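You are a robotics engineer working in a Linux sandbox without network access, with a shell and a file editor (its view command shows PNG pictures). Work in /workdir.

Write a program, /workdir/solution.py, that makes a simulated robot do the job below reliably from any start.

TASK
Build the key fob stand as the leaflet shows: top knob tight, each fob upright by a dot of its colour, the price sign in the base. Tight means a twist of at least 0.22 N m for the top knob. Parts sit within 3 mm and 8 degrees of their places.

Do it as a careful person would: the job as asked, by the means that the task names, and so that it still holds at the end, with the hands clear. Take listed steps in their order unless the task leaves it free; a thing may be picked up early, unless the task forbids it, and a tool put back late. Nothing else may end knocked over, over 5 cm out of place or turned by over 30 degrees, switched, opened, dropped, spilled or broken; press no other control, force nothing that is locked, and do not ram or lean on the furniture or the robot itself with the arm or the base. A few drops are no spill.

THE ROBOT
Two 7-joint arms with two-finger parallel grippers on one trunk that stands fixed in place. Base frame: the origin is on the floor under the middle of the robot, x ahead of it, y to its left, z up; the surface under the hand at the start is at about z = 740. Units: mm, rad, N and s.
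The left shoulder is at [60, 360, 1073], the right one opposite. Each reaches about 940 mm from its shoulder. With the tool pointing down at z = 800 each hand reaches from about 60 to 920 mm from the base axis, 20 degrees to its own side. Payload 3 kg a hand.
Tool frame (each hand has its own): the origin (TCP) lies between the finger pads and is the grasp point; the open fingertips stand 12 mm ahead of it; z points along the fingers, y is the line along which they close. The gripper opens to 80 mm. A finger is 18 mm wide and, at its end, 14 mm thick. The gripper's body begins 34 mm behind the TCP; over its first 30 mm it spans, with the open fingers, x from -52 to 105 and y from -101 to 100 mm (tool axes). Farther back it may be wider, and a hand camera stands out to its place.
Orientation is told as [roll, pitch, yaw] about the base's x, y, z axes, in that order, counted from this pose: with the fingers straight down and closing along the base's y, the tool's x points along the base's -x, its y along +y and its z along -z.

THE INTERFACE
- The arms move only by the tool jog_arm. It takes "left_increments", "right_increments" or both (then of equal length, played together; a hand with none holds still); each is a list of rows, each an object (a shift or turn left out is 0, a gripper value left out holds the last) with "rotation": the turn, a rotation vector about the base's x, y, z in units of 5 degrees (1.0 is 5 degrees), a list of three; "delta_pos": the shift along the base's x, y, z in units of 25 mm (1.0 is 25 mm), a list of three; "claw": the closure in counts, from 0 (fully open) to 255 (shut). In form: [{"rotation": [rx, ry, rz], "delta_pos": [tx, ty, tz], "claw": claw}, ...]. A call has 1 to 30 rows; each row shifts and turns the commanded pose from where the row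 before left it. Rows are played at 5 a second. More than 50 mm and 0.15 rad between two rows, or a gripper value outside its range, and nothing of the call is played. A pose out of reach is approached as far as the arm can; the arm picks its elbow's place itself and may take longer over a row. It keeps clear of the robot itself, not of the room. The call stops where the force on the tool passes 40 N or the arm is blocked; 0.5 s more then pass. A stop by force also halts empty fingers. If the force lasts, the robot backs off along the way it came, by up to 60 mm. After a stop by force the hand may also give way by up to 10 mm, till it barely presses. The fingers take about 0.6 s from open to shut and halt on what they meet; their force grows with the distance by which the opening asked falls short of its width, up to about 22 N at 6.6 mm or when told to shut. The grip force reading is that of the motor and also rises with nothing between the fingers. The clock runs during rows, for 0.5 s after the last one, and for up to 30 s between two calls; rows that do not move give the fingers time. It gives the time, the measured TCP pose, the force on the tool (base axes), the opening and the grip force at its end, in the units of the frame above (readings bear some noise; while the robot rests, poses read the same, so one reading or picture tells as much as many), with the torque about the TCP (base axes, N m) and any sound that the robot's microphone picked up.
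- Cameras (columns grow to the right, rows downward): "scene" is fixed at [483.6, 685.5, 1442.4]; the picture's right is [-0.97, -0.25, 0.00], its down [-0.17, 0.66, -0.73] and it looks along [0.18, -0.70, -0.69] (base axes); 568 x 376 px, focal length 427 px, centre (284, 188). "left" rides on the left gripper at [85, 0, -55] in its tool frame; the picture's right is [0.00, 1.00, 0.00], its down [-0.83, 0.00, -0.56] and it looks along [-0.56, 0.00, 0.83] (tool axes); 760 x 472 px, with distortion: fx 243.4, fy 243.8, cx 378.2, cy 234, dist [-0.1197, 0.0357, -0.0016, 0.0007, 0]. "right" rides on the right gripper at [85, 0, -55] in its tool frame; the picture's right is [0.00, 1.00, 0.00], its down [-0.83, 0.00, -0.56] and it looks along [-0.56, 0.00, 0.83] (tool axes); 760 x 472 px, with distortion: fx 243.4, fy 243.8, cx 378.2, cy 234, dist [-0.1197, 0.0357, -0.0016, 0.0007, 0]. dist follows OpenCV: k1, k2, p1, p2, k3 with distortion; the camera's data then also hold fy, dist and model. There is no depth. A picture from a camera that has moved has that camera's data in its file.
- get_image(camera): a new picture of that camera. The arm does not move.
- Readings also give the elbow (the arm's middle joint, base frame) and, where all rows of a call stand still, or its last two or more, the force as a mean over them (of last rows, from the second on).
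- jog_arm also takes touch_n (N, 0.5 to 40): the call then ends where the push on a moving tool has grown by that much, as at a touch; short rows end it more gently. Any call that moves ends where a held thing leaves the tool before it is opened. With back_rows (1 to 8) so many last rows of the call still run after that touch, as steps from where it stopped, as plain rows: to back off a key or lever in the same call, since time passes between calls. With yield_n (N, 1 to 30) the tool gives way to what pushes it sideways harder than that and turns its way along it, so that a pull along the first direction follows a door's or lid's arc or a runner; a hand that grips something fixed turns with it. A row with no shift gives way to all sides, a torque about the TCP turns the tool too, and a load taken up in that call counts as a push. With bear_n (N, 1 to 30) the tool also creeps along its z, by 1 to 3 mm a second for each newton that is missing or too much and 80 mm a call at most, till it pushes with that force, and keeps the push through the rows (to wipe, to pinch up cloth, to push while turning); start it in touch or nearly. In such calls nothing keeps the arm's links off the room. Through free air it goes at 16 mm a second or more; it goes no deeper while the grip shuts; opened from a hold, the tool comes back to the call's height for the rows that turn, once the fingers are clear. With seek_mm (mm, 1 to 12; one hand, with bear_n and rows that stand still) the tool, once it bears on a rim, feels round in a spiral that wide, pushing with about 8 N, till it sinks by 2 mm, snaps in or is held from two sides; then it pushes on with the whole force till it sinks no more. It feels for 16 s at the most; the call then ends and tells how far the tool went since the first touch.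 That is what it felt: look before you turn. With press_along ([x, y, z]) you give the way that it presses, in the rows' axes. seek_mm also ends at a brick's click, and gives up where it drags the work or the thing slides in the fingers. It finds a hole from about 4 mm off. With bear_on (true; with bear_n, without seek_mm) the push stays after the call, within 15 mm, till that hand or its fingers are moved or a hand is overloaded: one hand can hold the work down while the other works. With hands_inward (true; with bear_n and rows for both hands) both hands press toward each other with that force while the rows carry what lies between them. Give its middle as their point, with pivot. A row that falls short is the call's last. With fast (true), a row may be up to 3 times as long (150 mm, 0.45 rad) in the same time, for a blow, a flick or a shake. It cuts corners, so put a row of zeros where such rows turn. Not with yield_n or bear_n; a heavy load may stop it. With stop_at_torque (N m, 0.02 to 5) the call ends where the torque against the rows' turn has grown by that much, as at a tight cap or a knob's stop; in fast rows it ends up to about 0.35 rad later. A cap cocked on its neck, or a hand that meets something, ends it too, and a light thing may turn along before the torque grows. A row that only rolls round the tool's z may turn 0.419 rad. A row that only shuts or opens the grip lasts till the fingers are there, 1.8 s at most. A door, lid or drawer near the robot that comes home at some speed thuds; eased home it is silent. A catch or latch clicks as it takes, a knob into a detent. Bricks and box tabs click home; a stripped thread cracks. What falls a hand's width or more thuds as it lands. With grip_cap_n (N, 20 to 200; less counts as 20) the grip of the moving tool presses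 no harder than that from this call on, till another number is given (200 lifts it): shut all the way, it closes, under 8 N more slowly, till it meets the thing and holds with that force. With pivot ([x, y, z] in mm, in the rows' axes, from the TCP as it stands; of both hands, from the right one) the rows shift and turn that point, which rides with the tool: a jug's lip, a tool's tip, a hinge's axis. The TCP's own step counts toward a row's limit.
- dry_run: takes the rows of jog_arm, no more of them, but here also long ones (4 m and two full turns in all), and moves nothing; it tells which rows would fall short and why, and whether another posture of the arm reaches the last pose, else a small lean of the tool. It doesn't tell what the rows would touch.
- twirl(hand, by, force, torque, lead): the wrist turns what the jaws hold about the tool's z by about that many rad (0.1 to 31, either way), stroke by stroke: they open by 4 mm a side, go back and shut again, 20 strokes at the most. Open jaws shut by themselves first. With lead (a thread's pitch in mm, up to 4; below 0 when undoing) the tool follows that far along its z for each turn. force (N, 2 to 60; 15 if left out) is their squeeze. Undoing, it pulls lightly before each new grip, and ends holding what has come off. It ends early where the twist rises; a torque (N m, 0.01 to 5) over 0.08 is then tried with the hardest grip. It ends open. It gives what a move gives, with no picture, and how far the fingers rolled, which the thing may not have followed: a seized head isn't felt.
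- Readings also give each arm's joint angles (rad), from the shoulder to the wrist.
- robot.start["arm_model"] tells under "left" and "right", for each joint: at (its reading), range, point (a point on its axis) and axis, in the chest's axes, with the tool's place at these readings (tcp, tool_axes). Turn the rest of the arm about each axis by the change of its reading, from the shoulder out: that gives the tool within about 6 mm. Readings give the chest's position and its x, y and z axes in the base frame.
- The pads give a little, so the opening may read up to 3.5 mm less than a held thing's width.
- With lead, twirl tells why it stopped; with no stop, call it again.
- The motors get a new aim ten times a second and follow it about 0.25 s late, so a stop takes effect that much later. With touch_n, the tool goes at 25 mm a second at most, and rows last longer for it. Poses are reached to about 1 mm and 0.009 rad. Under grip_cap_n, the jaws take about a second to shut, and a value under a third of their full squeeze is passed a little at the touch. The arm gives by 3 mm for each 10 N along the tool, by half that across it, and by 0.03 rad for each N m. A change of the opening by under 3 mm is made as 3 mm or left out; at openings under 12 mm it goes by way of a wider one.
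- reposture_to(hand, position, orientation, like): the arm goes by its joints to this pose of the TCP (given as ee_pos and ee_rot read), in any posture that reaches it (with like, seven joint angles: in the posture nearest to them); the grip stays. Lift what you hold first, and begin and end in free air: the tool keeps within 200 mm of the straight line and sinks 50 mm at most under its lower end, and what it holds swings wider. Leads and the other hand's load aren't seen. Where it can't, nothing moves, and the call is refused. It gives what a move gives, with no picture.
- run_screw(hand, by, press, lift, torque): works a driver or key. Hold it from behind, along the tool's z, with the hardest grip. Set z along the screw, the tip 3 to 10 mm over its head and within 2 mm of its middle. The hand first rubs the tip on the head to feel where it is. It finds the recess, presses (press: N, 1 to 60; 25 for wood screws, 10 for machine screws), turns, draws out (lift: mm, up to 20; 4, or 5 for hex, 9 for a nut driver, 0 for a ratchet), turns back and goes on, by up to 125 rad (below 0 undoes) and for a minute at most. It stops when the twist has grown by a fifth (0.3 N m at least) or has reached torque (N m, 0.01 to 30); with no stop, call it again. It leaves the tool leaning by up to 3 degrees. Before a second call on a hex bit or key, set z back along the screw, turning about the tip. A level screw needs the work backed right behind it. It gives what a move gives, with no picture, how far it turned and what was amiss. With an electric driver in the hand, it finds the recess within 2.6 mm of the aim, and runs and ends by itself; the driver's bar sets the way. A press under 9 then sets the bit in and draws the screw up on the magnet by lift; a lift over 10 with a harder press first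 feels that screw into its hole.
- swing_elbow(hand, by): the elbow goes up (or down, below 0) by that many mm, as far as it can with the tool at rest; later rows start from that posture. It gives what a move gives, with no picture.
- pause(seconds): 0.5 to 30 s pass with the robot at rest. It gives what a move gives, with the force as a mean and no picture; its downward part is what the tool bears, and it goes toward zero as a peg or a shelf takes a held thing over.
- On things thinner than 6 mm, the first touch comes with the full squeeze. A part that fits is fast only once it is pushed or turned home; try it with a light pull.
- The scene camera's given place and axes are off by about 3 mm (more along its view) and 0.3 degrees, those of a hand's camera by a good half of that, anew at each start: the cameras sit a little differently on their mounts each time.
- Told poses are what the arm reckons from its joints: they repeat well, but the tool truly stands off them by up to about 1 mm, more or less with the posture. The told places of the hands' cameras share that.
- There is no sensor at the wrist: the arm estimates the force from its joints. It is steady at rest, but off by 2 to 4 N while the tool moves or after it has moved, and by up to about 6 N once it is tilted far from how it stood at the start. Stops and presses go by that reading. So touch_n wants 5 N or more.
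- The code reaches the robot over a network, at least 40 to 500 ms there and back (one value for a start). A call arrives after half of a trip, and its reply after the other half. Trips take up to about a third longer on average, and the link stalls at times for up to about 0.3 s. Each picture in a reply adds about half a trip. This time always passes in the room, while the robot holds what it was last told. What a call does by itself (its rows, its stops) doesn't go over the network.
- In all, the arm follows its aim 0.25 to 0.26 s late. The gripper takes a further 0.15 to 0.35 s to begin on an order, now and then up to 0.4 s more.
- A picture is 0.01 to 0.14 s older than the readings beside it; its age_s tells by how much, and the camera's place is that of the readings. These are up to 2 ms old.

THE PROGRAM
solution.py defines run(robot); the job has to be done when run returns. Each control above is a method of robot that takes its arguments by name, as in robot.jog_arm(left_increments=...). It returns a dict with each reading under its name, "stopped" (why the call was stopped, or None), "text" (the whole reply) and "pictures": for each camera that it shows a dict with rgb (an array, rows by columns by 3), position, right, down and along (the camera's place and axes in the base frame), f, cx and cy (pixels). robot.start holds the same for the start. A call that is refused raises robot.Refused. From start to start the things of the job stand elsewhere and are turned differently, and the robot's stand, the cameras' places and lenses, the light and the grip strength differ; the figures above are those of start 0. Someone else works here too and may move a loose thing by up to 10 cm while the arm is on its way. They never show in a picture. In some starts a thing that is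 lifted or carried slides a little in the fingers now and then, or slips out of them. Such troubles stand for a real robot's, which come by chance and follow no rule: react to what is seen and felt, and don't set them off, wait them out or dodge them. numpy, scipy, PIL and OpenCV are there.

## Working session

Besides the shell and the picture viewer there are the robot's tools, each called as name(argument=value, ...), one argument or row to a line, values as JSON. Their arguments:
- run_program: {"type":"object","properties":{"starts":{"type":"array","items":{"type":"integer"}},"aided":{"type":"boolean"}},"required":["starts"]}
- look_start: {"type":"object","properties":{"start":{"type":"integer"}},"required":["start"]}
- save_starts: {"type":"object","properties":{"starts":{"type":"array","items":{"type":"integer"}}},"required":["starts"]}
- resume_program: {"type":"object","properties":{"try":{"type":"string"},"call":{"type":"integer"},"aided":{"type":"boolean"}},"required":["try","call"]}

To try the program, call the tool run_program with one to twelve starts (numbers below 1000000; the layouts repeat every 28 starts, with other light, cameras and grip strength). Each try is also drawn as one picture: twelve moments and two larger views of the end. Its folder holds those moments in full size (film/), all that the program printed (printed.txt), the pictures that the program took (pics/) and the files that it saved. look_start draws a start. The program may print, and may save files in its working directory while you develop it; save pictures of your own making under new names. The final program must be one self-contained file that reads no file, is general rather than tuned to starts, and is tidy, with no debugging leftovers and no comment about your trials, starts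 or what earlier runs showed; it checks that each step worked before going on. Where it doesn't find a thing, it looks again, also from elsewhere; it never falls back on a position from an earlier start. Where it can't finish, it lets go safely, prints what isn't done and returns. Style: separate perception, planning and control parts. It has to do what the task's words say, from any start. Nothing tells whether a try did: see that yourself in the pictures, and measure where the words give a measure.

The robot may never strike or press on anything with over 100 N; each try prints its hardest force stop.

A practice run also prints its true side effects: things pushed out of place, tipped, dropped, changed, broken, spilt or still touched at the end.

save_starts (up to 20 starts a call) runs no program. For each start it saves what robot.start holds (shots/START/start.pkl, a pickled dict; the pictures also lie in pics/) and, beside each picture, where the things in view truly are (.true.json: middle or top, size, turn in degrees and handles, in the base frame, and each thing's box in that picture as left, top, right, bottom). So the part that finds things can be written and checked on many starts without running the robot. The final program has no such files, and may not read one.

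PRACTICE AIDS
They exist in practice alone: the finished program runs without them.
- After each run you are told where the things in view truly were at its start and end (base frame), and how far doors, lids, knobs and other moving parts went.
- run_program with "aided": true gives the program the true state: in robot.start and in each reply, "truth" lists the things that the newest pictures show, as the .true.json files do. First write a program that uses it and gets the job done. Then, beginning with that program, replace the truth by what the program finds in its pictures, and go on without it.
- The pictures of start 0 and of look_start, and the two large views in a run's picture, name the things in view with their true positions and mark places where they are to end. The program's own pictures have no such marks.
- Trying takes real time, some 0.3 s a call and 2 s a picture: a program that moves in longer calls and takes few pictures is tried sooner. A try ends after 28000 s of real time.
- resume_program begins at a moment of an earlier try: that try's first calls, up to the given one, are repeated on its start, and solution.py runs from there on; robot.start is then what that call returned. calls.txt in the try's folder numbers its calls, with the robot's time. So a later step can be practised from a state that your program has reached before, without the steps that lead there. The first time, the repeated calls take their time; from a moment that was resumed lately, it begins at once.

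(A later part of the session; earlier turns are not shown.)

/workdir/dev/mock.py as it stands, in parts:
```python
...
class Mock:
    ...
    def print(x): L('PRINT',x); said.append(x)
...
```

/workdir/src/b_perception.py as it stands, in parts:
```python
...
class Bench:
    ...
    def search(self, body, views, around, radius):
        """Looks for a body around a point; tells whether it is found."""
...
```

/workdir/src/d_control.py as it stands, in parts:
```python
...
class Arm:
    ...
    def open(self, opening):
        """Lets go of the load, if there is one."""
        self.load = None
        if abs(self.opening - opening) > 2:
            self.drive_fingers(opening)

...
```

run_program(
  starts=[47,43,29,52],
)

```text
start 47: the program ran to its end; ended at 381 s after 174 calls; force stops 0; side effects: none; picture: runs/019_start47/film.png
truly, at the start (base frame, mm): stand base middle [639.0, -68.0, 847.0], turned -106.0 degrees; short sleeve middle [600.0, -184.0, 750.0], turned -147.0 degrees; long sleeve middle [603.0, 133.0, 767.0], turned -50.0 degrees; orange sleeve middle [591.0, 208.0, 762.0], turned 178.0 degrees; large tier middle [798.0, 200.0, 755.0], turned 99.0 degrees; small tier middle [761.0, -454.0, 755.0], turned 56.0 degrees; red key fob middle [500.0, -224.0, 778.0], turned -103.0 degrees; blue key fob middle [487.0, -284.0, 778.0], turned -103.0 degrees; red key fob middle [539.0, -233.0, 778.0], turned -103.0 degrees; blue key fob middle [526.0, -293.0, 778.0], turned -103.0 degrees; red key fob middle [578.0, -242.0, 778.0], turned -103.0 degrees; blue key fob middle [565.0, -302.0, 778.0], turned -103.0 degrees; red key fob middle [617.0, -251.0, 778.0], turned -103.0 degrees; blue key fob middle [604.0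, -311.0, 778.0], turned -103.0 degrees; green key fob middle [473.0, -345.0, 778.0], turned -103.0 degrees; green key fob middle [512.0, -354.0, 778.0], turned -103.0 degrees
truly, at the end (base frame, mm): stand base middle [640.0, -68.0, 847.0], turned -106.0 degrees; long sleeve middle [670.0, -76.0, 841.0], turned -49.0 degrees; orange sleeve middle [670.0, -76.0, 920.0], turned 180.0 degrees; large tier middle [670.0, -76.0, 799.0], turned 74.0 degrees; small tier middle [669.0, -76.0, 883.0], turned 75.0 degrees; red key fob middle [500.0, -224.0, 778.0], turned -103.0 degrees; blue key fob middle [487.0, -284.0, 778.0], turned -103.0 degrees; red key fob middle [539.0, -233.0, 778.0], turned -103.0 degrees; blue key fob middle [526.0, -293.0, 778.0], turned -103.0 degrees; red key fob middle [578.0, -242.0, 778.0], turned -103.0 degrees; blue key fob middle [565.0, -302.0, 778.0], turned -103.0 degrees; red key fob middle [617.0, -251.0, 778.0], turned -103.0 degrees; blue key fob middle [604.0, -311.0, 778.0], turned -103.0 degrees; green key fob middle [473.0, -345.0, 778.0], turned -103.0 degrees; green key fob middle [512.0, -354.0, 778.0], turned -103.0 degrees; green key fob middle [551.0, -363.0, 778.0], turned -103.0 degrees
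[123] left arm has not got to its aim (out of reach).
[163] Stopped, as row 1 steps farther than a row can; nothing moved.
[173] Not done: knob not in place, red fob not in place, red fob not in place, red fob not in place, red fob not in 
calls 173 pics 27 sim 380.8 real 385 heard [38, 59]

start 43: the program ran to its end; ended at 280 s after 136 calls; force stops 0; side effects: none; picture: runs/019_start43/film.png
truly, at the start (base frame, mm): stand base middle [735.0, 83.0, 847.0], turned 32.0 degrees; short sleeve middle [564.0, 134.0, 750.0], turned -26.0 degrees; long sleeve middle [543.0, 352.0, 767.0], turned 96.0 degrees; orange sleeve middle [808.0, 249.0, 762.0], turned -84.0 degrees; large tier middle [729.0, 429.0, 755.0], turned 160.0 degrees; small tier middle [915.0, -172.0, 755.0], turned 161.0 degrees; red key fob middle [563.0, -74.0, 778.0], turned -90.0 degrees; blue key fob middle [563.0, -136.0, 778.0], turned -90.0 degrees; red key fob middle [603.0, -74.0, 778.0], turned -90.0 degrees; blue key fob middle [603.0, -136.0, 778.0], turned -90.0 degrees; red key fob middle [643.0, -74.0, 778.0], turned -90.0 degrees; blue key fob middle [643.0, -136.0, 778.0], turned -90.0 degrees; red key fob middle [683.0, -74.0, 778.0], turned -90.0 degrees; blue key fob middle [683.0, -136.0, 778.0], turned -90.0 degrees; green key fob middle [564.0, -198.0, 778.0], turned -90.0 degrees; green key fob middle [604.0, -198.0, 778.0], turned -90.0 degrees
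truly, at the end (base frame, mm): stand base middle [734.0, 84.0, 847.0], turned 32.0 degrees; long sleeve middle [718.0, 109.0, 841.0], turned 100.0 degrees; orange sleeve middle [590.0, 210.0, 756.0], turned -12.0 degrees; large tier middle [718.0, 110.0, 799.0], turned 122.0 degrees; small tier middle [718.0, 109.0, 883.0], turned 122.0 degrees; red key fob middle [563.0, -74.0, 778.0], turned -90.0 degrees; blue key fob middle [563.0, -136.0, 778.0], turned -90.0 degrees; red key fob middle [603.0, -74.0, 778.0], turned -90.0 degrees; blue key fob middle [603.0, -136.0, 778.0], turned -90.0 degrees; red key fob middle [643.0, -74.0, 778.0], turned -90.0 degrees; blue key fob middle [643.0, -136.0, 778.0], turned -90.0 degrees; red key fob middle [683.0, -74.0, 778.0], turned -90.0 degrees; blue key fob middle [683.0, -136.0, 778.0], turned -90.0 degrees; green key fob middle [564.0, -198.0, 778.0], turned -90.0 degrees; green key fob middle [604.0, -198.0, 778.0], turned -90.0 degrees; green key fob middle [644.0, -198.0, 778.0], turned -90.0 degrees
[118] orange sleeve has slipped from the fingers.
ce%s drop%.0f)' % (x.side, x.part.name, x.cost, _f(x.pick_pose()), _f(x.place_pose()), x.drop) + _f(x.hold) * x.part.tipped + ' relay' * (not x.seat.host)
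                                                                                                                                                                 ~~^^^^^^^^
  File "solution.py", line 2000, in _f
    if isinstance(x, Hold): return 'H(%s z%s w%.0f+%.0f%s)' % (x.pose[:3, 3], x.pose[:3, 2], x.width, x.room, ' shallow' * x.shallow)
                                                                                                              ~~~~~~~~~~~^~~~~~~~~~~
TypeError: can't multiply sequence by non-int of type 'numpy.bool'

calls 136 pics 28 sim 276.4 real 275 heard [38, 61]

start 29: the program ran to its end; ended at 947 s after 482 calls; force stops 0; side effects: none; picture: runs/019_start29/film.png
truly, at the start (base frame, mm): stand base middle [718.0, 57.0, 847.0], turned -85.0 degrees; short sleeve middle [518.0, 119.0, 750.0], turned -52.0 degrees; long sleeve middle [507.0, 262.0, 767.0], turned -116.0 degrees; orange sleeve middle [574.0, 364.0, 762.0], turned 0.0 degrees; large tier middle [734.0, 283.0, 755.0], turned 105.0 degrees; small tier middle [776.0, -113.0, 755.0], turned -68.0 degrees; red key fob middle [564.0, -150.0, 778.0], turned -82.0 degrees; blue key fob middle [573.0, -212.0, 778.0], turned -82.0 degrees; red key fob middle [604.0, -145.0, 778.0], turned -82.0 degrees; blue key fob middle [612.0, -206.0, 778.0], turned -82.0 degrees; red key fob middle [643.0, -139.0, 778.0], turned -82.0 degrees; blue key fob middle [652.0, -200.0, 778.0], turned -82.0 degrees; red key fob middle [683.0, -133.0, 778.0], turned -82.0 degrees; blue key fob middle [692.0, -195.0, 778.0], turned -82.0 degrees; green key fob middle [581.0, -273.0, 778.0], turned -82.0 degrees; green key fob middle [621.0, -267.0, 778.0], turned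 -82.0 degrees
truly, at the end (base frame, mm): stand base middle [741.0, 88.0, 847.0], turned -86.0 degrees; long sleeve middle [772.0, 89.0, 841.0], turned -111.0 degrees; orange sleeve middle [771.0, 90.0, 920.0], turned 17.0 degrees; large tier middle [771.0, 90.0, 799.0], turned 93.0 degrees; small tier middle [771.0, 90.0, 883.0], turned -87.0 degrees; red key fob middle [564.0, -150.0, 778.0], turned -82.0 degrees; blue key fob middle [573.0, -212.0, 778.0], turned -82.0 degrees; red key fob middle [604.0, -145.0, 778.0], turned -82.0 degrees; blue key fob middle [612.0, -206.0, 778.0], turned -82.0 degrees; red key fob middle [643.0, -139.0, 778.0], turned -82.0 degrees; blue key fob middle [652.0, -200.0, 778.0], turned -82.0 degrees; red key fob middle [683.0, -133.0, 778.0], turned -82.0 degrees; blue key fob middle [692.0, -195.0, 778.0], turned -82.0 degrees; green key fob middle [581.0, -273.0, 778.0], turned -82.0 degrees; green key fob middle [621.0, -267.0, 778.0], turned -82.0 degrees; green key fob middle [661.0, -262.0, 778.0], turned -82.0 degrees
[166] knob is not between the fingers.
[194] left arm has not got to its aim (out of reach).
[209] left arm has not got to its aim (out of reach).
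[227] base is not where it was.
[251] left arm has not got to its aim (out of reach).
[269] left arm has not got to its aim (out of reach).
[287] base is not where it was.
[312] left arm has not got to its aim (out of reach).
[331] base is not where it was.
[358] base is not where it was.
[383] left arm has not got to its aim (out of reach).
[404] base is not where it was.
[429] left arm has not got to its aim (out of reach).
[447] base is not where it was.
[474] left arm has not got to its aim (out of reach).
[474] Stopped, as the work does not get on.
[482] Not done: knob not in place, red fob not in place, red fob not in place, red fob not in place, red fob not in 
calls 482 pics 66 sim 946.5 real 1322 heard [37, 57]

start 52: the program ran to its end; ended at 194 s after 89 calls; force stops 0; side effects: none; picture: runs/019_start52/film.png
truly, at the start (base frame, mm): stand base middle [777.0, 188.0, 847.0], turned -87.0 degrees; short sleeve middle [625.0, 301.0, 750.0], turned -37.0 degrees; long sleeve middle [828.0, 301.0, 767.0], turned -92.0 degrees; orange sleeve middle [612.0, 228.0, 762.0], turned 55.0 degrees; large tier middle [791.0, 461.0, 755.0], turned -62.0 degrees; small tier middle [875.0, 33.0, 755.0], turned -76.0 degrees; red key fob middle [651.0, 5.0, 778.0], turned -86.0 degrees; blue key fob middle [655.0, -57.0, 778.0], turned -86.0 degrees; red key fob middle [691.0, 8.0, 778.0], turned -86.0 degrees; blue key fob middle [695.0, -54.0, 778.0], turned -86.0 degrees; red key fob middle [731.0, 11.0, 778.0], turned -86.0 degrees; blue key fob middle [735.0, -51.0, 778.0], turned -86.0 degrees; red key fob middle [771.0, 13.0, 778.0], turned -86.0 degrees; blue key fob middle [775.0, -49.0, 778.0], turned -86.0 degrees; green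 key fob middle [659.0, -118.0, 778.0], turned -86.0 degrees; green key fob middle [699.0, -116.0, 778.0], turned -86.0 degrees
truly, at the end (base frame, mm): stand base middle [776.0, 188.0, 847.0], turned -87.0 degrees; long sleeve middle [646.0, 310.0, 756.0], turned -104.0 degrees; orange sleeve middle [612.0, 228.0, 762.0], turned 55.0 degrees; large tier middle [806.0, 189.0, 799.0], turned -87.0 degrees; small tier middle [875.0, 33.0, 755.0], turned -76.0 degrees; red key fob middle [651.0, 5.0, 778.0], turned -86.0 degrees; blue key fob middle [655.0, -57.0, 778.0], turned -86.0 degrees; red key fob middle [691.0, 8.0, 778.0], turned -86.0 degrees; blue key fob middle [695.0, -54.0, 778.0], turned -86.0 degrees; red key fob middle [731.0, 11.0, 778.0], turned -86.0 degrees; blue key fob middle [735.0, -51.0, 778.0], turned -86.0 degrees; red key fob middle [771.0, 13.0, 778.0], turned -86.0 degrees; blue key fob middle [775.0, -49.0, 778.0], turned -86.0 degrees; green key fob middle [659.0, -118.0, 778.0], turned -86.0 degrees; green key fob middle [699.0, -116.0, 778.0], turned -86.0 degrees; green key fob middle [739.0, -113.0, 778.0], turned -86.0 degrees
[71] long sleeve has slipped from the fingers.
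ce%s drop%.0f)' % (x.side, x.part.name, x.cost, _f(x.pick_pose()), _f(x.place_pose()), x.drop) + _f(x.hold) * x.part.tipped + ' relay' * (not x.seat.host)
                                                                                                                                                                 ~~^^^^^^^^
  File "solution.py", line 2000, in _f
    if isinstance(x, Hold): return 'H(%s z%s w%.0f+%.0f%s)' % (x.pose[:3, 3], x.pose[:3, 2], x.width, x.room, ' shallow' * x.shallow)
                                                                                                              ~~~~~~~~~~~^~~~~~~~~~~
TypeError: can't multiply sequence by non-int of type 'numpy.bool'

calls 89 pics 21 sim 186.4 real 182 heard [38]
```

```bash
cd /workdir; cat tmp/mockA.txt; sed -i "s/' shallow' \* x.shallow/' shallow' * bool(x.shallow)/" dev/trace.py; W=220 dev/lg 019_start47 117 126 q; echo; W=200 dev/lg 019_start47 150 165 q
```

```text
4 152s slips 0 relays 0 stand 3 hits [] []
5 156s slips 0 relays 0 stand 5 hits [] []
9 115s slips 0 relays 0 stand 3 hits [] []
10 148s slips 0 relays 1 stand 6 hits [] []
11 134s slips 0 relays 0 stand 3 hits [] []
12 128s slips 0 relays 0 stand 1 hits [] []
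13 138s slips 0 relays 0 stand 2 hits [] []
14 119s slips 0 relays 0 stand 2 hits [] []
15 128s slips 0 relays 0 stand 1 hits [] []
16 125s slips 0 relays 0 stand 2 hits [] []
117 pic 23 left
117 fit refine orange sleeve pic 23 [590.9 208. 739.3 0. 0 0.] d [1.01 -1. -0.7 0.02 -0.02 0.] sup 0.68 pres 0.83
118 jog l 1 [590.7 208.6 806.7] [0.2 -15.1 -120.4] F [-1.4 -0.1 0.7] Tz -0.02 w 47.5 q [2.4 -0.8 -2.2 2.1 -0.6 0.7 -1.5] 
119 jog l 6 {t9} [590.9 208.6 777.4] [0.2 -15.1 -119.9] F [-0.9 -0.5 0.9] Tz 0.07 w 47.5 q [2.4 -0.9 -2.3 2.1 -0.7 0.7 -1.5] 
119 = feel [590.9 208. 777.3 0. -15. -120.] -> 0.10
120 jog l 1 [590.8 208.7 777.5] [0.2 -15.1 -119.9] F [-0.9 -0.4 1.1] Tz 0.08 w 31.9 q [2.4 -0.9 -2.3 2.1 -0.7 0.7 -1.5] 
121 jog l 4 [590.3 207.2 782.7] [0.2 -15.1 -119.9] F [-0.2 -0.2 0.1] Tz -0.08 w 31.9 q [2.5 -0.9 -2.3 2.1 -0.7 0.7 -1.5] 
122 jog l 27 [751.1 55.2 788.1] [0.2 -14.8 -119.9] F [-0.3 0.8 0.2] Tz -0.11 w 31.9 q [2.9 -1.7 -1.6 1.1 -1.4 1.4 -1.3] 
123 jog l 30 [727.4 17.6 851.8] [-0.1 -14.9 -120.2] F [-0.2 -0.2 1.2] Tz -0.15 w 31.9 q [2.9 -1.6 -1.6 1.2 -1.3 1.5 -1.2] 
123 PRINT Trying again, as the left arm has not got to its aim (out of reach).
124 jog l 15 [590.7 207.5 792.5] [-0.1 -14.9 -119.8] F [-0.1 0. 1.1] Tz 0.00 w 31.9 q [2.1 -1.4 -1.8 2. -1.3 1.1 -1.2] 
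125 jog l 1 [590.7 207.3 792.5] [-0.1 -14.9 -119.8] F [-0.2 -0.1 1.2] Tz -0.01 w 31.9 q [2.1 -1.4 -1.8 2. -1.3 1.1 -1.2] 
126 jog l 7 {t6.0} [591.6 207.9 777.7] [-0.1 -14.9 -119.8] F [-0.9 0. 0.2] Tz 0.01 w 31.9 q [2.1 -1.4 -1.9 2. -1.3 1.1 -1.2] STOP 7  touch

150 jog r 16 [570.8 -121.4 1039.9] [0.1 0.2 25.] F [-2.2 -0.2 -0.4] Tz -0.09 w 46.0 q [0.3 0.1 0.1 2.1 0 1. 0.] 
151 pic 26 right
151 fit sits orange sleeve pic 26 [671. -75.4 896.5 -0.6 0.6 0.] d [0.75 0.12 -1.02 -0.58 0.63 0.01] sup 0.73 pres 0.90
151 = better_spot [knob] -> None
152 jog r 14 [389.4 -540.1 1080.9] [0.4 -0.2 0.2] F [-1.1 1.1 -1.] Tz -0.16 w 46.0 q [-0.1 -0.6 -0.3 2.6 -0.2 1.1 -0.3] 
154 = choose -> T(left knob c0.7 pick[617.6 264.8 757. 0. 0 -120.] place[670.2 -75.5 964.5 0. 0. -120.5] drop0)
155 jog l 24 [617.3 264.7 783.] [-0.2 0. -120.] F [-0.2 -0.4 0.5] Tz -0.05 w 46.0 q [2.1 -1.3 -1.9 2. -1.4 1.2 -1.1] 
156 jog l 1 [617.3 264.7 783.2] [-0.2 -0.1 -120.] F [-0.3 -0.5 0.5] Tz -0.04 w 50.2 q [2.1 -1.3 -1.9 2. -1.4 1.2 -1.1] 
157 pic 27 left
157 fit refine knob pic 27 [619.1 264.8 739.9 0 0 0.] d [1.53 0.02 -0.07 -0.01 -0.05 0.01] sup 0.87 pres 0.88
158 jog l 1 [618.7 264.6 783.1] [-0.2 -0.1 -120.] F [-0.6 0.7 0.3] Tz -0.04 w 50.2 q [2.1 -1.3 -1.9 2. -1.4 1.2 -1.1] 
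159 jog l 6 {t9} [619.2 264.5 756.7] [-0.2 -0.1 -120.] F [0.5 -0.5 -0.4] Tz 0.08 w 50.2 q [2.2 -1.3 -2. 2. -1.5 1.1 -1.1] 
159 = feel [619.1 264.8 756.9 0. 0. -120.] -> -0.23
160 jog l 1 [618.7 265. 756.7] [0.3 -0.2 -120.] F [0.2 -0.8 -0.3] Tz 0.13 w 35.7 q [2.2 -1.3 -2. 2. -1.5 1.1 -1.1] 
161 jog l 5 [618.7 265.1 762.8] [0.3 -0.2 -120.] F [-0.5 0. -0.2] Tz -0.14 w 35.7 q [2.2 -1.3 -1.9 2. -1.5 1.1 -1.1] 
162 jog l 28 [769. 90.6 763.7] [0. 0.1 -120.5] F [-1.2 0.8 0.1] Tz -0.01 w 35.7 q [2.9 -1.7 -1.6 1.1 -1.7 1.5 -1.3] 
163 jog l 30 [750.9 60.6 806.2] [0.1 0. -120.5] F [-0.3 0. -1.5] Tz -0.02 w 35.7 q [2.9 -1.7 -1.6 1.2 -1.6 1.5 -1.2] 
163 REFUSED jog_arm row 1 steps farther than a row can; nothing moved
163 PRINT Stopped, as row 1 steps farther than a row can; nothing moved.
163 > finish
164 jog l 16 [750.5 62.2 783.3] [0. 0.1 -120.5] F [-0.3 -0.1 -1.] Tz 0.13 w 35.7 q [2.9 -1.7 -1.6 1.1 -1.7 1.5 -1.2] 
165 jog l 28 [619.7 264. 772.7] [0.4 0.3 -120.] F [-0.3 0.5 -0.7] Tz 0.00 w 35.7 q [2.1 -1.4 -1.9 2. -1.6 1.3 -1.1] 
```

```bash
cd /workdir; W=200 dev/lg 019_start29 135 210 
```

```text
136 fit sits knob pic 28 [746.2 59.8 946.9 0.1 0 -0.] d [-0.08 -0.35 -0.35 0.1 -0.05 -0.] sup 0.70 pres 0.97
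136 > tighten_knob
138 fit refine base pic 29 [745.5 61.4 739.1 0.4 0.2 4.8] d [-0.5 0.78 -0.15 0.29 0.17 -0.01] sup 0.83 pres 0.39
140 = feel [745.8 60.9 964.1 0. 0. -68.6] -> 0.07
141 twi l 0 {'by': 31, 'force': 30, 'torque': 0.2, 'lead': 1.0} [744.9 60.2 962.6] [0.3 -0.4 140.4] F [-0.4 -1.3 -0.5] Tz 0.04 w 55.3 ['fingers rolled: 18.326', 'strokes: 7']
141 = run_down knob -> False
142 twi l 0 {'by': 31, 'force': 30, 'torque': 0.2, 'lead': 1.0} [744.5 59.7 960.1] [-0.6 -0.4 130.5] F [-1.8 -0.9 0.6] Tz 0.07 w 53.7 ['fingers rolled: 15.882', 'strokes: 6']
142 = run_down knob -> False
143 twi l 0 {'by': 31, 'force': 30, 'torque': 0.2, 'lead': 1.0} [744.4 60. 959.9] [0.4 0.7 -61.4] F [1.2 -1.8 -0.1] Tz 0.06 w 53.4 the twist at the wrist rose to the torque asked for ['fingers rolled:
143 = run_down knob -> True
164 jog l 4 {'bear_n': 15} [744.4 59.9 943.] [-0.2 0.5 -140.8] F [-0.6 -0.6 0.7] Tz 0.12 w 0.0 STOP 4  the held thing left the tool; the commanded pose is now the measured one 
165 = wring [744.4 60. 959.9 0. 0. -68.6] -> False
166 twi l 0 {'by': 31, 'force': 30, 'torque': 0.2, 'lead': 1.0} [744.2 59. 943.4] [-0.2 0.5 -140.8] F [-0.5 -0.6 0.7] Tz 0.08 w 0.0 the jaws are shut, and hold nothing ['fingers rolled: 0.0', 'strokes
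166 PRINT Trying again, as the knob is not between the fingers.
166 > find knob
173 search knob pic 31 2 False [746.4 59.8 959.1] z [0.0, -0.01, 1.0] xz -0.00 base
176 search knob pic 32 3 False [746.4 59.8 959.1] z [0.0, -0.01, 1.0] xz -0.00 base
180 search knob pic 33 4 False [746.4 59.8 959.1] z [0.0, -0.01, 1.0] xz -0.00 base
184 search knob pic 34 5 True [763.8 78.4 953.4] z [0.0, -0.0, 1.0] xz -0.00 None
186 = choose -> T(left knob c0.5 pick[763.8 78.4 958.4 0 0 -135.8] place[746.4 59.9 964.1 0. 0. -130.2] drop0)
189 fit refine knob pic 35 [763.6 78.3 941.3 0 0 -0.8] d [-0.23 -0.12 -0.04 0 -0.01 0.] sup 0.69 pres 0.94
191 = feel [763.6 78.3 958.3 0. 0. -135.8] -> -0.04
194 PRINT Trying again, as the left arm has not got to its aim (out of reach).
198 jog l 6 {t6.0} [764.7 78.6 971.4] [-0.1 0.2 -135.7] F [-1.8 -0.8 -6.] Tz 0.04 w 34.3 STOP 3  touch
198 = feel [764. 78.6 955.3 0. 0.1 -135.8] -> 16.10
202 = choose -> T(left knob c0.5 pick[763.6 78.3 958.3 0. 0. -135.1] place[746.4 59.9 964.1 0. 0. -130.2] drop0)
204 fit refine knob pic 36 [765.8 79.3 941. 0 0 164.9] d [2.27 1.01 -0.33 0.01 0.01 0.] sup 0.61 pres 0.93
206 = feel [765.8 79.3 958. 0. 0. -135.1] -> 0.20
209 PRINT Trying again, as the left arm has not got to its aim (out of reach).
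```

```bash
cd /workdir; W=200 dev/lg 019_start29 143 165 a; W=200 dev/lg 019_start29 191 196 q
```

```text
143 twi l 0 {'by': 31, 'force': 30, 'torque': 0.2, 'lead': 1.0} [744.4 60. 959.9] [0.4 0.7 -61.4] F [1.2 -1.8 -0.1] Tz 0.06 w 53.4 the twist at the wrist rose to the torque asked for ['fingers rolled:
143 = run_down knob -> True
144 jog l 5 [744.1 59.6 959.6] [-0.1 0.2 -68.4] F [-0.2 -1.5 -0.2] Tz 0.04 w 53.4 
145 jog l 1 [744.3 59.6 959.8] [0. 0.2 -68.5] F [0. -1.7 0.1] Tz -0.01 w 35.2 
146 jog l 8 {'bear_n': 15} [744.4 59.7 958.7] [0.2 -0.2 -68.6] F [-4.6 0.7 15.7] Tz 0.00 w 35.2 
147 jog l 4 {'bear_n': 15} [744.9 58.4 958.6] [0. -0.2 -72.4] F [-4.7 -2.7 14.9] Tz 0.10 w 35.0 
148 jog l 4 {'bear_n': 15} [744.8 57.9 958.6] [0.2 -0.2 -76.2] F [-1.5 -4.6 14.9] Tz 0.29 w 35.0 
149 jog l 4 {'bear_n': 15} [744.5 57.8 958.8] [0.4 -0.5 -80.] F [-1.2 -4.4 15.7] Tz 0.31 w 34.9 
150 jog l 4 {'bear_n': 15} [744.4 57.6 958.8] [0.4 -0.1 -83.9] F [-3.1 -3.6 13.8] Tz 0.44 w 34.9 
151 jog l 4 {'bear_n': 15} [744.3 57.3 958.9] [0.5 0. -87.7] F [-5.3 -4. 15.5] Tz 0.53 w 34.9 
152 jog l 4 {'bear_n': 15} [744.2 57.4 958.9] [0.4 0. -91.8] F [-5.7 -4.5 14.2] Tz 0.42 w 34.9 
153 jog l 4 {'bear_n': 15} [744.2 57.5 958.9] [0.3 -0.1 -95.7] F [-6.1 -3.9 15.4] Tz 0.47 w 35.0 
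154 jog l 4 {'bear_n': 15} [744. 56.5 958.8] [0.6 0.1 -100.1] F [-4.4 -4.5 13.9] Tz 0.43 w 35.0 
155 jog l 4 {'bear_n': 15} [743.5 55.8 959.] [0.6 0. -104.] F [-2.7 -7. 14.1] Tz 0.45 w 35.0 
156 jog l 4 {'bear_n': 15} [743. 55.3 958.9] [0.4 0.1 -108.2] F [-6.4 -7.2 14.2] Tz 0.37 w 34.9 
157 jog l 4 {'bear_n': 15} [742.9 55.6 958.7] [0.3 0.3 -112.3] F [-7.2 -6. 16.2] Tz 0.27 w 34.9 
158 jog l 4 {'bear_n': 15} [742.8 56. 958.6] [0.4 0.4 -116.1] F [-4.7 -7. 14.3] Tz 0.30 w 34.9 
159 jog l 4 {'bear_n': 15} [743.2 56.7 958.7] [0.3 0.6 -120.1] F [-6.6 -2.8 14.8] Tz 0.34 w 34.9 
160 jog l 4 {'bear_n': 15} [743.7 58.2 957.4] [0.5 0.6 -124.4] F [-4.8 -3.3 12.3] Tz 0.26 w 34.9 
161 jog l 4 {'bear_n': 15} [743.1 58. 955.9] [0.1 0.7 -128.3] F [-9.4 -0.6 15.1] Tz 0.18 w 34.7 
162 jog l 4 {'bear_n': 15} [743. 58.6 955.7] [-0.1 0.6 -132.2] F [-8. 1.4 17.] Tz 0.46 w 34.2 
163 jog l 4 {'bear_n': 15} [742.7 58.6 953.7] [0.2 0.6 -136.1] F [-9. 1.2 14.] Tz 0.30 w 33.5 
164 jog l 4 {'bear_n': 15} [744.4 59.9 943.] [-0.2 0.5 -140.8] F [-0.6 -0.6 0.7] Tz 0.12 w 0.0 STOP 4  the held thing left the tool; the commanded pose is now the measured one 
165 jog l 1 [744.2 59. 943.4] [-0.2 0.5 -140.8] F [-0.6 -0.5 0.6] Tz 0.08 w 13.9 
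165 = wring [744.4 60. 959.9 0. 0. -68.6] -> False
191 jog l 6 {t9} [763.5 79.1 958.3] [0.1 0.1 -135.6] F [-0.7 -1. 0.1] Tz 0.12 w 49.6 q [0.1 0.8 0.4 1.2 -0.3 1.2 -1.9] 
191 = feel [763.6 78.3 958.3 0. 0. -135.8] -> -0.04
192 jog l 1 [763.2 79.1 958.2] [-0.2 -0.2 -135.7] F [-5.1 -0.1 0.2] Tz 0.12 w 35.4 q [0.1 0.8 0.4 1.2 -0.3 1.2 -1.9] 
193 jog l 5 [764.1 78.9 960.1] [0. 0. -135.7] F [-1.3 -1.5 -11.] Tz 0.04 w 35.4 q [0.1 0.8 0.4 1.2 -0.3 1.2 -1.9] 
194 jog l 4 [763.5 77.1 972.2] [0.1 -0.1 -135.8] F [-1.4 -1.1 1.3] Tz 0.07 w 37.1 q [0.1 0.8 0.4 1.1 -0.3 1.2 -1.9] 
194 PRINT Trying again, as the left arm has not got to its aim (out of reach).
195 jog l 3 [762.8 78.4 971.5] [0. -0.2 -135.7] F [0.1 -3.5 -1.2] Tz 0.06 w 34.3 q [0.1 0.8 0.4 1.1 -0.3 1.2 -1.9] 
196 jog l 1 [763.5 79.4 971.5] [-0.1 0.3 -136.2] F [-0.3 -1.5 -7.2] Tz 0.16 w 34.3 q [0.1 0.8 0.4 1.1 -0.3 1.2 -1.9] 
```

View /workdir/runs/019_start29/film.png

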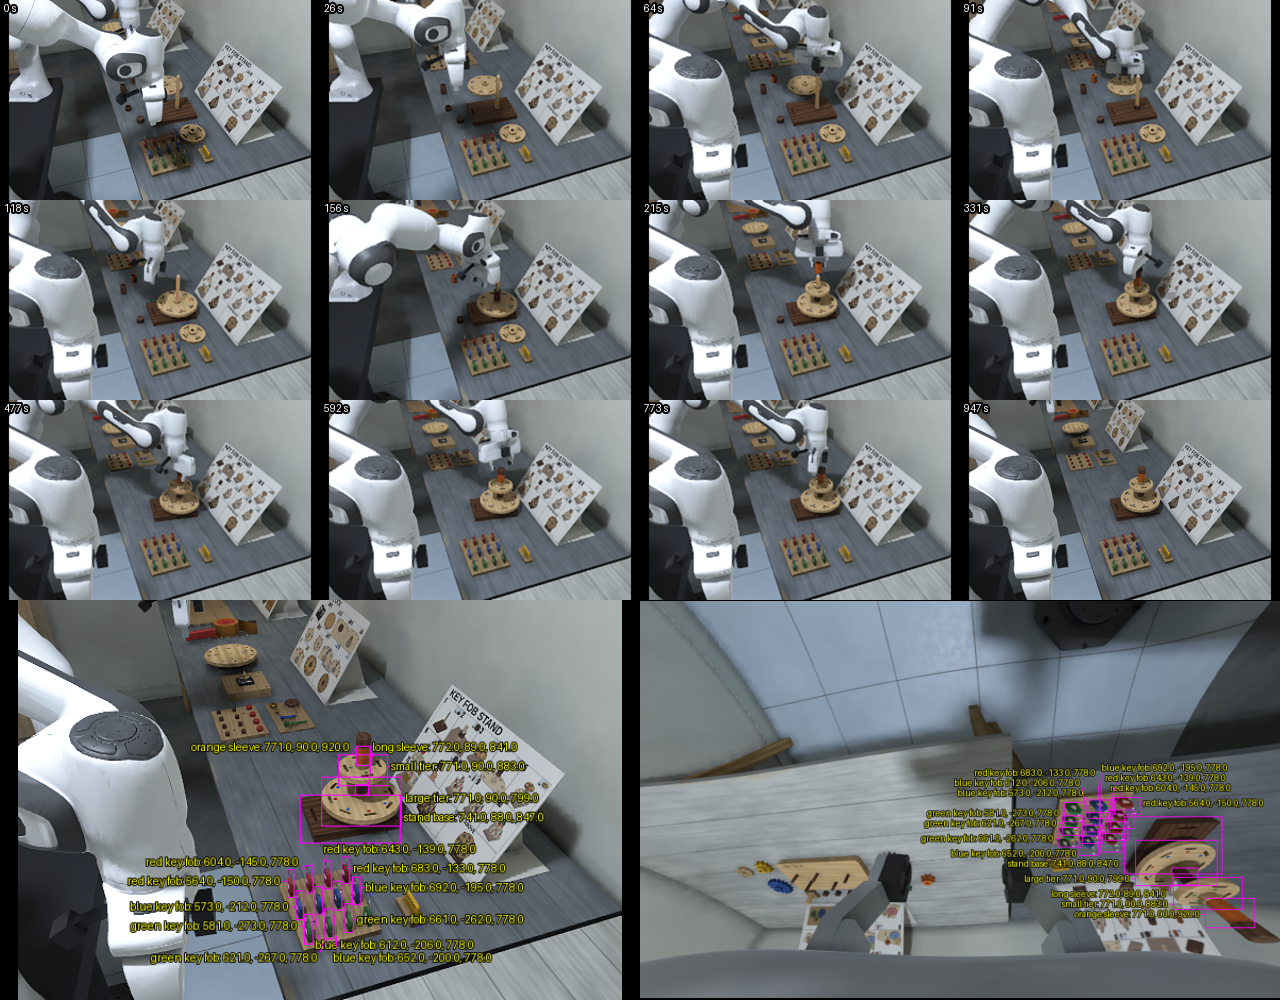

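```bash
cd /workdir; grep -E " jog l" runs/019_start47/log.txt | sed -E 's/ +/ /g' | awk '{n=$1; s=$0; sub(/.*q \[/,"",s); sub(/\].*/,"",s); p=$0; sub(/^[^[]*\[/,"",p); sub(/ F .*/,"",p); if (s!=last && $5>8) print n, $5, p, "|", s; last=s}' | head -30; for d in runs/01[5679]_*; do python3 - $d <<'E'
import sys,re,numpy as np
Q={'l':[],'r':[]}
for l in open(sys.argv[1]+'/log.txt'):
    m=re.search(r' jog ([lr]) .* q \[([^]]*)\]',l)
    if m: Q[m[1]].append([float(x) for x in m[2].split()])
print(sys.argv[1][5:],*[(k,np.abs(v).max(0)[[0,2,4,6]].tolist()) for k,v in Q.items() if v])
E
done
```

```text
2 14  389.5 540. 1080.4] [-0.1 0. 0. ] |  0.1 -0.6 -0.5 2.6 -0.3 1.2 -0.2
5 12  539.8 170.4 1064.4] [0.1 0.1 0. ] |  0.5 -0.1 -0.1 2.2 -0. 1. 0.4
9 10  740.4 401.5 1065.2] [0. 0. 0.] |  0.1 0.4 -0.2 1.5 0.1 1.2 -0.1
45 26 669.1 -76.3 997.7] [ 0. -0.1 -165.8] |  0.6 0.7 -0. 1.2 0. 1.2 -2.3
47 17 796.6 200.2 797.1] [ 0. -0.2 -141. ] |  0.3 1. -0.1 1.2 0.1 0.9 -2.3
54 27 667.7 -75.8 996. ] [ 0. 0.1 -166. ] |  0.6 0.7 -0. 1.2 0. 1.2 -2.3
57 13 668.8 -76.2 958.2] [ 0. 0. -165.9] |  0.6 0.8 -0. 1.2 0. 1.1 -2.3
61 30 579.1 -12.3 917.8] [ -0.1 0. -35.9] |  1. 0.5 -0.4 1.9 0.2 0.9 -0.2
63 17  389.9 540.4 1080.3] [-0.1 0. -0.4] |  0.4 -0.8 -0.8 2.5 -0.5 1.2 -0.1
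116 25 589.3 208.3 806.4] [ 0.2 -15.1 -120.4] |  2.4 -0.8 -2.2 2.1 -0.6 0.7 -1.5
122 27 751.1 55.2 788.1] [ 0.2 -14.8 -119.9] |  2.9 -1.7 -1.6 1.1 -1.4 1.4 -1.3
123 30 727.4 17.6 851.8] [ -0.1 -14.9 -120.2] |  2.9 -1.6 -1.6 1.2 -1.3 1.5 -1.2
124 15 590.7 207.5 792.5] [ -0.1 -14.9 -119.8] |  2.1 -1.4 -1.8 2. -1.3 1.1 -1.2
133 25  390.1 539.2 1079.1] [-0.2 -0.2 -0.1] |  0.8 -1.1 -1. 2.5 -0.8 1.5 0.2
155 24 617.3 264.7 783. ] [ -0.2 0. -120. ] |  2.1 -1.3 -1.9 2. -1.4 1.2 -1.1
162 28 769. 90.6 763.7] [ 0. 0.1 -120.5] |  2.9 -1.7 -1.6 1.1 -1.7 1.5 -1.3
163 30 750.9 60.6 806.2] [ 0.1 0. -120.5] |  2.9 -1.7 -1.6 1.2 -1.6 1.5 -1.2
164 16 750.5 62.2 783.3] [ 0. 0.1 -120.5] |  2.9 -1.7 -1.6 1.1 -1.7 1.5 -1.2
165 28 619.7 264. 772.7] [ 0.4 0.3 -120. ] |  2.1 -1.4 -1.9 2. -1.6 1.3 -1.1
173 24  389.5 539.6 1080.4] [-0.3 0.3 0.1] |  0.8 -1.2 -1. 2.5 -0.9 1.6 0.3
015_start40 ('l', [1.1, 0.8, 0.6, 2.4]) ('r', [0.7, 0.6, 0.5, 1.0])
015_start41 ('l', [0.5, 0.6, 0.5, 2.2]) ('r', [0.6, 0.4, 0.3, 0.8])
015_start42 ('l', [0.8, 1.0, 0.6, 2.3]) ('r', [0.6, 0.6, 0.4, 0.7])
015_start43 ('l', [0.5, 0.4, 0.4, 2.2]) ('r', [0.8, 0.6, 0.6, 3.0])
015_start44 ('l', [0.6, 0.5, 0.6, 3.0]) ('r', [0.6, 0.6, 0.3, 0.7])
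015_start45 ('l', [1.4, 1.0, 0.9, 2.6]) ('r', [0.5, 0.8, 0.9, 2.1])
015_start46 ('l', [0.3, 0.4, 0.7, 2.2]) ('r', [0.5, 0.4, 0.2, 0.8])
015_start47 ('l', [0.9, 0.7, 0.5, 2.3]) ('r', [0.5, 0.4, 0.9, 1.4])
015_start48 ('l', [0.4, 0.7, 0.8, 2.0]) ('r', [0.5, 0.4, 0.6, 2.5])
015_start49 ('l', [0.6, 0.7, 0.7, 1.0]) ('r', [0.7, 0.6, 0.7, 2.5])
015_start50 ('l', [0.4, 0.3, 1.0, 1.3]) ('r', [0.4, 0.5, 0.3, 0.5])
015_start51 ('l', [0.4, 0.5, 0.6, 2.1]) ('r', [0.6, 0.6, 0.5, 0.9])
017_start43 ('l', [2.6, 2.6, 1.3, 3.4]) ('r', [1.9, 2.5, 1.2, 3.2])
017_start47 ('l', [1.3, 0.8, 0.5, 2.4]) ('r', [1.1, 0.9, 0.6, 1.9])
019_start29 ('l', [1.0, 0.6, 0.7, 2.6]) ('r', [0.7, 0.6, 0.7, 0.8])
019_start43 ('l', [0.3, 0.3, 0.6, 1.1]) ('r', [0.9, 0.7, 0.6, 3.0])
019_start47 ('l', [2.9, 2.3, 1.7, 2.3]) ('r', [0.7, 0.3, 0.7, 1.6])
019_start52 ('l', [0.7, 0.5, 0.4, 2.1]) ('r', [0.3, 0.3, 0.2, 0.5])Traceback (most recent call last):
  File "<stdin>", line 3, in <module>
FileNotFoundError: [Errno 2] No such file or directory: 'runs/016_start43/log.txt'
```

```bash
cd /workdir; cat > dev/sits.py <<'E'
import sys,re,glob,numpy as np,collections
D=collections.defaultdict(list)
for f in sorted(glob.glob('/workdir/runs/%s/log.txt'%sys.argv[1])):
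    for l in open(f):
        m=re.search(r'fit (%s) (.*) pic (\d+) .* d \[([^]]*)\] sup (\S+) pres *(\S*)'%(sys.argv[2] if len(sys.argv)>2 else 'sits'),l)
        if m:
            d=[float(x) for x in m[4].split()]; D[m[2]].append([np.hypot(*d[:2]),d[2],np.linalg.norm(d[3:]),float(m[5]),float(m[6]) if m[6] not in('None','') else np.nan])
np.set_printoptions(precision=2,suppress=True,linewidth=200)
for k,v in D.items():
    v=np.array(v); print('%-14s'%k,len(v),*[n+str(np.nanpercentile(v[:,i],[0,10,50,100])) for i,n in enumerate(['xy','z','rot','sup','pres']) if not np.isnan(v[:,i]).all()])
E
python3 dev/sits.py '01[579]_*' 2>/dev/null; python3 dev/sits.py '01[579]_*' refine 2>/dev/null;  python3 dev/sits.py '019_*' grip_seen 2>/dev/null; cat tmp/mockA.txt | tail -7
```

```text
short sleeve   18 xy[0.  0.  0.  0.5] z[-1.28 -0.39  0.    0.  ] rot[0.   0.   0.   0.23] sup[0. 0. 0. 0.] pres[0.82 0.89 0.95 1.  ]
large tier     18 xy[0.23 0.25 0.59 1.15] z[-0.92 -0.35 -0.01  0.97] rot[0.04 0.24 0.38 1.93] sup[0.89 0.89 0.9  0.9 ] pres[0.93 0.96 0.98 0.99]
long sleeve    17 xy[0.58 0.7  1.02 1.93] z[-2.07 -1.62 -1.07  0.68] rot[0.13 0.2  0.32 0.62] sup[0.78 0.79 0.83 0.89] pres[0.23 0.35 0.61 0.77]
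small tier     17 xy[0.26 0.36 0.94 1.61] z[-1.62 -1.25 -0.36  0.66] rot[0.22 0.27 0.52 0.96] sup[0.83 0.84 0.87 0.89] pres[0.93 0.96 0.97 0.99]
orange sleeve  14 xy[0.25 0.5  0.77 2.15] z[-1.86 -1.56 -0.94  0.7 ] rot[0.21 0.39 0.6  0.87] sup[0.73 0.75 0.8  0.84] pres[0.8  0.82 0.88 0.93]
knob           13 xy[0.13 0.22 0.52 2.01] z[-2.58 -2.27 -1.27  2.46] rot[0.06 0.12 0.24 0.4 ] sup[0.24 0.65 0.74 0.81] pres[0.24 0.77 0.89 0.98]
red fob        3 xy[0.74 0.77 0.9  1.12] z[-2.31 -2.23 -1.89 -1.89] rot[0.58 0.6  0.69 0.82] sup[0.86 0.86 0.88 0.89] pres[0.77 0.77 0.79 0.81]
blue fob       4 xy[0.66 0.69 0.78 0.92] z[-1.92 -1.88 -1.54 -1.09] rot[0.4  0.41 0.49 0.64] sup[0.88 0.88 0.89 0.91] pres[0.7  0.72 0.78 0.79]
green fob      4 xy[0.48 0.53 0.66 1.6 ] z[-1.75 -1.46 -0.67 -0.05] rot[0.46 0.5  0.77 1.26] sup[0.84 0.85 0.86 0.87] pres[0.86 0.86 0.89 0.91]
sign           1 xy[0.35 0.35 0.35 0.35] z[-3.79 -3.79 -3.79 -3.79] rot[1.18 1.18 1.18 1.18] sup[0.76 0.76 0.76 0.76] pres[0.99 0.99 0.99 0.99]
short sleeve   19 xy[0.48 0.67 1.19 2.41] z[-1.4  -1.2  -0.83 -0.15] rot[0.01 0.01 0.04 0.09] sup[0.7  0.73 0.8  0.85] pres[0.81 0.84 0.89 0.97]
base           148 xy[0.11 0.33 1.04 5.01] z[-1.72 -0.8  -0.11 12.97] rot[0.04 0.16 0.39 5.22] sup[0.14 0.74 0.84 0.9 ] pres[0.   0.49 0.81 1.  ]
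large tier     27 xy[0.03 0.18 0.97 3.43] z[-1.26 -0.59 -0.12  0.65] rot[0.03 0.06 0.17 0.37] sup[0.71 0.82 0.86 0.88] pres[0.92 0.95 0.97 1.  ]
long sleeve    19 xy[0.12 0.34 1.62 2.68] z[-1.44 -1.29 -0.78 -0.05] rot[0.02 0.02 0.09 0.28] sup[0.69 0.76 0.82 0.88] pres[0.81 0.81 0.88 0.95]
small tier     25 xy[0.37 0.54 1.3  3.48] z[-1.71 -0.88 -0.3   0.27] rot[0.08 0.16 0.26 2.41] sup[0.04 0.83 0.87 0.89] pres[0.21 0.91 0.95 0.99]
orange sleeve  23 xy[0.21 0.54 1.4  8.25] z[-3.3  -1.21 -0.72  0.93] rot[0.01 0.02 0.05 0.16] sup[0.03 0.08 0.65 0.8 ] pres[0.01 0.67 0.83 0.93]
knob           32 xy[0.04 0.28 1.23 3.99] z[-1.7  -0.97 -0.12  0.45] rot[0.   0.01 0.02 0.13] sup[0.61 0.71 0.83 0.9 ] pres[0.85 0.89 0.94 0.99]
rack           12 xy[0.08 0.14 0.41 2.08] z[-0.87 -0.76 -0.12  0.83] rot[0.04 0.08 0.36 0.7 ] sup[0.64 0.67 0.79 0.87] pres[0.8  0.85 0.9  0.96]
red fob        4 xy[0.3  0.32 0.4  0.54] z[-0.6  -0.56 -0.39 -0.03] rot[0.06 0.07 0.13 0.31] sup[0.76 0.76 0.78 0.81] pres[0.73 0.74 0.77 0.85]
blue fob       4 xy[0.42 0.5  0.71 2.46] z[-0.69 -0.63 -0.31 -0.01] rot[0.01 0.02 0.06 0.1 ] sup[0.46 0.52 0.71 0.87] pres[0.31 0.35 0.58 0.75]
green fob      4 xy[0.05 0.14 0.35 0.57] z[-0.56 -0.54 -0.45 -0.33] rot[0.06 0.07 0.28 0.46] sup[0.73 0.74 0.77 0.83] pres[0.85 0.86 0.88 0.89]
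holder         1 xy[1.82 1.82 1.82 1.82] z[-0.58 -0.58 -0.58 -0.58] rot[0.1 0.1 0.1 0.1] sup[0.78 0.78 0.78 0.78] pres[0.87 0.87 0.87 0.87]
sign           1 xy[0.43 0.43 0.43 0.43] z[-0.17 -0.17 -0.17 -0.17] rot[0.04 0.04 0.04 0.04] sup[0.71 0.71 0.71 0.71] pres[0.97 0.97 0.97 0.97]
short sleeve   8 xy[0.45 0.5  0.65 1.38] z[-1.17 -1.05 -0.56  0.84] rot[0.03 0.04 0.18 4.15] sup[0.64 0.65 0.73 0.85]
large tier     8 xy[0.31 0.31 0.42 0.64] z[-0.57 -0.57  0.34  0.8 ] rot[0.12 0.12 0.25 0.34] sup[0.8  0.8  0.81 0.82]
long sleeve    6 xy[0.21 0.23 0.39 0.93] z[-0.08  0.02  0.15  1.22] rot[0.11 0.12 0.26 0.62] sup[0.76 0.77 0.78 0.86]
small tier     6 xy[0.48 0.48 0.55 1.3 ] z[-4.05 -4.04 -2.17  0.45] rot[0.42 0.45 2.26 3.15] sup[0.81 0.81 0.83 0.85]
orange sleeve  4 xy[0.88 0.89 1.2  2.34] z[-0.87 -0.72 -0.12  0.42] rot[0.26 0.33 2.17 3.97] sup[0.5  0.53 0.61 0.63]
knob           2 xy[0.31 0.33 0.39 0.47] z[-0.81 -0.8  -0.76 -0.71] rot[0.04 0.06 0.13 0.22] sup[0.83 0.83 0.83 0.84]
10 148s slips 0 relays 1 stand 6 hits [] []
11 134s slips 0 relays 0 stand 3 hits [] []
12 128s slips 0 relays 0 stand 1 hits [] []
13 138s slips 0 relays 0 stand 2 hits [] []
14 119s slips 0 relays 0 stand 2 hits [] []
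15 128s slips 0 relays 0 stand 1 hits [] []
16 125s slips 0 relays 0 stand 2 hits [] []
```

```bash
cd /workdir; ps aux | grep mock | head -3; grep -H "PRINT\|> find" runs/01[2-7]_*/log.txt | grep -v "Not done" | sed -E 's/runs\///; s/\/log.txt//; s/ +/ /g' | cut -c1-130 | head -50
```

```text
agent     3801  0.0  0.1   5260  4188 ?        S    23:17   0:00 sh -c python3 dev/mock.py 4,5,9:24 > tmp/mockA.txt 2>&1
agent     4210  0.0  0.0   4320  2620 ?        S    23:41   0:00 grep mock
012_start28: 129 233 > find knob
012_start28: 136 245 PRINT Trying again, as the knob is not where it was.
012_start28: 147 264 PRINT Trying again, as the knob has slipped from the fingers.
012_start28: 151 271 > find knob
012_start28: 158 284 PRINT Trying again, as the knob is not where it was.
012_start28: 239 596 PRINT Trying again, as the red fob has slipped from the fingers.
012_start28: 243 600 > find red fob
012_start28: 249 608 PRINT Trying again, as the red fob is not where it was.
012_start28: 260 629 PRINT Trying again, as no arm can take the next part to its place.
012_start28: 273 651 PRINT Trying again, as no arm can take the next part to its place.
012_start28: 284 671 PRINT Trying again, as no arm can take the next part to its place.
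012_start28: 284 671 PRINT Stopped, as 5 tries have failed.
015_start40: 118 223 PRINT the orange sleeve has slipped from the fingers
015_start40: 118 223 > find orange sleeve
015_start40: 206 373 PRINT something is in the way of the fingers at the base
015_start40: 211 379 PRINT something is in the way of the fingers at the base
015_start40: 216 386 PRINT something is in the way of the fingers at the base
015_start40: 216 386 PRINT Stopped, as tries have failed.
015_start41: 51 114 PRINT the large tier has slipped from the fingers
015_start41: 51 114 > find large tier
015_start41: 180 547 PRINT the left arm has not got to its aim (out of reach)
015_start41: 181 550 PRINT the left arm has not got to its aim (out of reach)
015_start41: 182 551 PRINT the left arm has not got to its aim (out of reach)
015_start41: 182 551 PRINT Stopped, as tries have failed.
015_start42: 189 291 PRINT the knob does not go into its place
015_start42: 269 390 PRINT the knob does not go into its place
015_start42: 405 865 PRINT the left arm has not got to its aim (out of reach)
015_start42: 406 869 PRINT the left arm has not got to its aim (out of reach)
015_start42: 407 870 PRINT the left arm has not got to its aim (out of reach)
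015_start42: 407 870 PRINT Stopped, as tries have failed.
015_start43: 139 240 PRINT the long sleeve does not go into its place
015_start43: 342 731 PRINT the left arm has not got to its aim (out of reach)
015_start43: 343 733 PRINT the left arm has not got to its aim (out of reach)
015_start43: 344 734 PRINT the left arm has not got to its aim (out of reach)
015_start43: 344 734 PRINT Stopped, as tries have failed.
015_start44: 214 362 PRINT the knob does not go into its place
015_start44: 292 472 PRINT the knob does not go into its place
015_start44: 370 581 PRINT the knob does not go into its place
015_start44: 374 593 PRINT Stopped, as tries have failed.
015_start45: 200 518 PRINT the right arm has not got to its aim (out of reach)
015_start45: 201 521 PRINT the right arm has not got to its aim (out of reach)
015_start45: 202 522 PRINT the right arm has not got to its aim (out of reach)
015_start45: 202 522 PRINT Stopped, as tries have failed.
015_start46: 189 507 PRINT the left arm has not got to its aim (out of reach)
015_start46: 190 509 PRINT the left arm has not got to its aim (out of reach)
015_start46: 191 510 PRINT the left arm has not got to its aim (out of reach)
015_start46: 191 510 PRINT Stopped, as tries have failed.
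015_start47: 91 190 PRINT the small tier has slipped from the fingers
015_start47: 91 190 > find small tier
015_start47: 108 223 PRINT the small tier has slipped from the fingers
```

```bash
cd /workdir; for f in runs/01[2-9]_*/log.txt; do awk -v f=$f '/slipped/{s=$1} /> find/{ if ($1-s>6 || !s) printf "%s %s %s %s %s; ", substr(f,6,11), $1, $2, $5, $6}' $f; done; echo; grep -h "orange sleeve pic" runs/01[5-7]_*/log.txt | awk '{for(i=1;i<=NF;i++) if($i=="sup" && $(i+1)<0.3) print}' | sed -E 's/ +/ /g' | cut -c1-150
```

```text
012_start28 129 233 knob ; 015_start48 167 279 orange sleeve; 017_start43 87 191 small tier; 017_start47 160 329 orange sleeve; 017_start47 184 377 orange sleeve; 017_start47 209 425 orange sleeve; 019_start29 166 465 knob ; 019_start29 234 574 base ; 019_start29 294 659 base ; 019_start29 338 722 base ; 019_start29 365 767 base ; 019_start29 411 833 base ; 019_start29 456 900 base ; 
 167 279 fit refine orange sleeve pic 27 [644.9 175. 740.3 -0. 0. -0. ] d [ 1.56 3.28 0.34 -0.01 0.01 -0.01] sup 0.03 pres 0.01
 160 329 fit refine orange sleeve pic 33 [638.9 106.8 740. -0. -0. -0. ] d [-1.7 -0.15 0.01 -0.01 -0.01 -0.04] sup 0.07 pres 0.67
 184 377 fit refine orange sleeve pic 40 [636.2 100. 740.6 0. 0. 0. ] d [-4.39 -6.99 0.58 0. 0.01 0.01] sup 0.08 pres 0.67
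 209 425 fit refine orange sleeve pic 47 [637.7 100. 740.9 -0. -0. -0. ] d [-2.85 -7.01 0.93 -0.02 -0.02 -0.01] sup 0.09 pres 0.67
```

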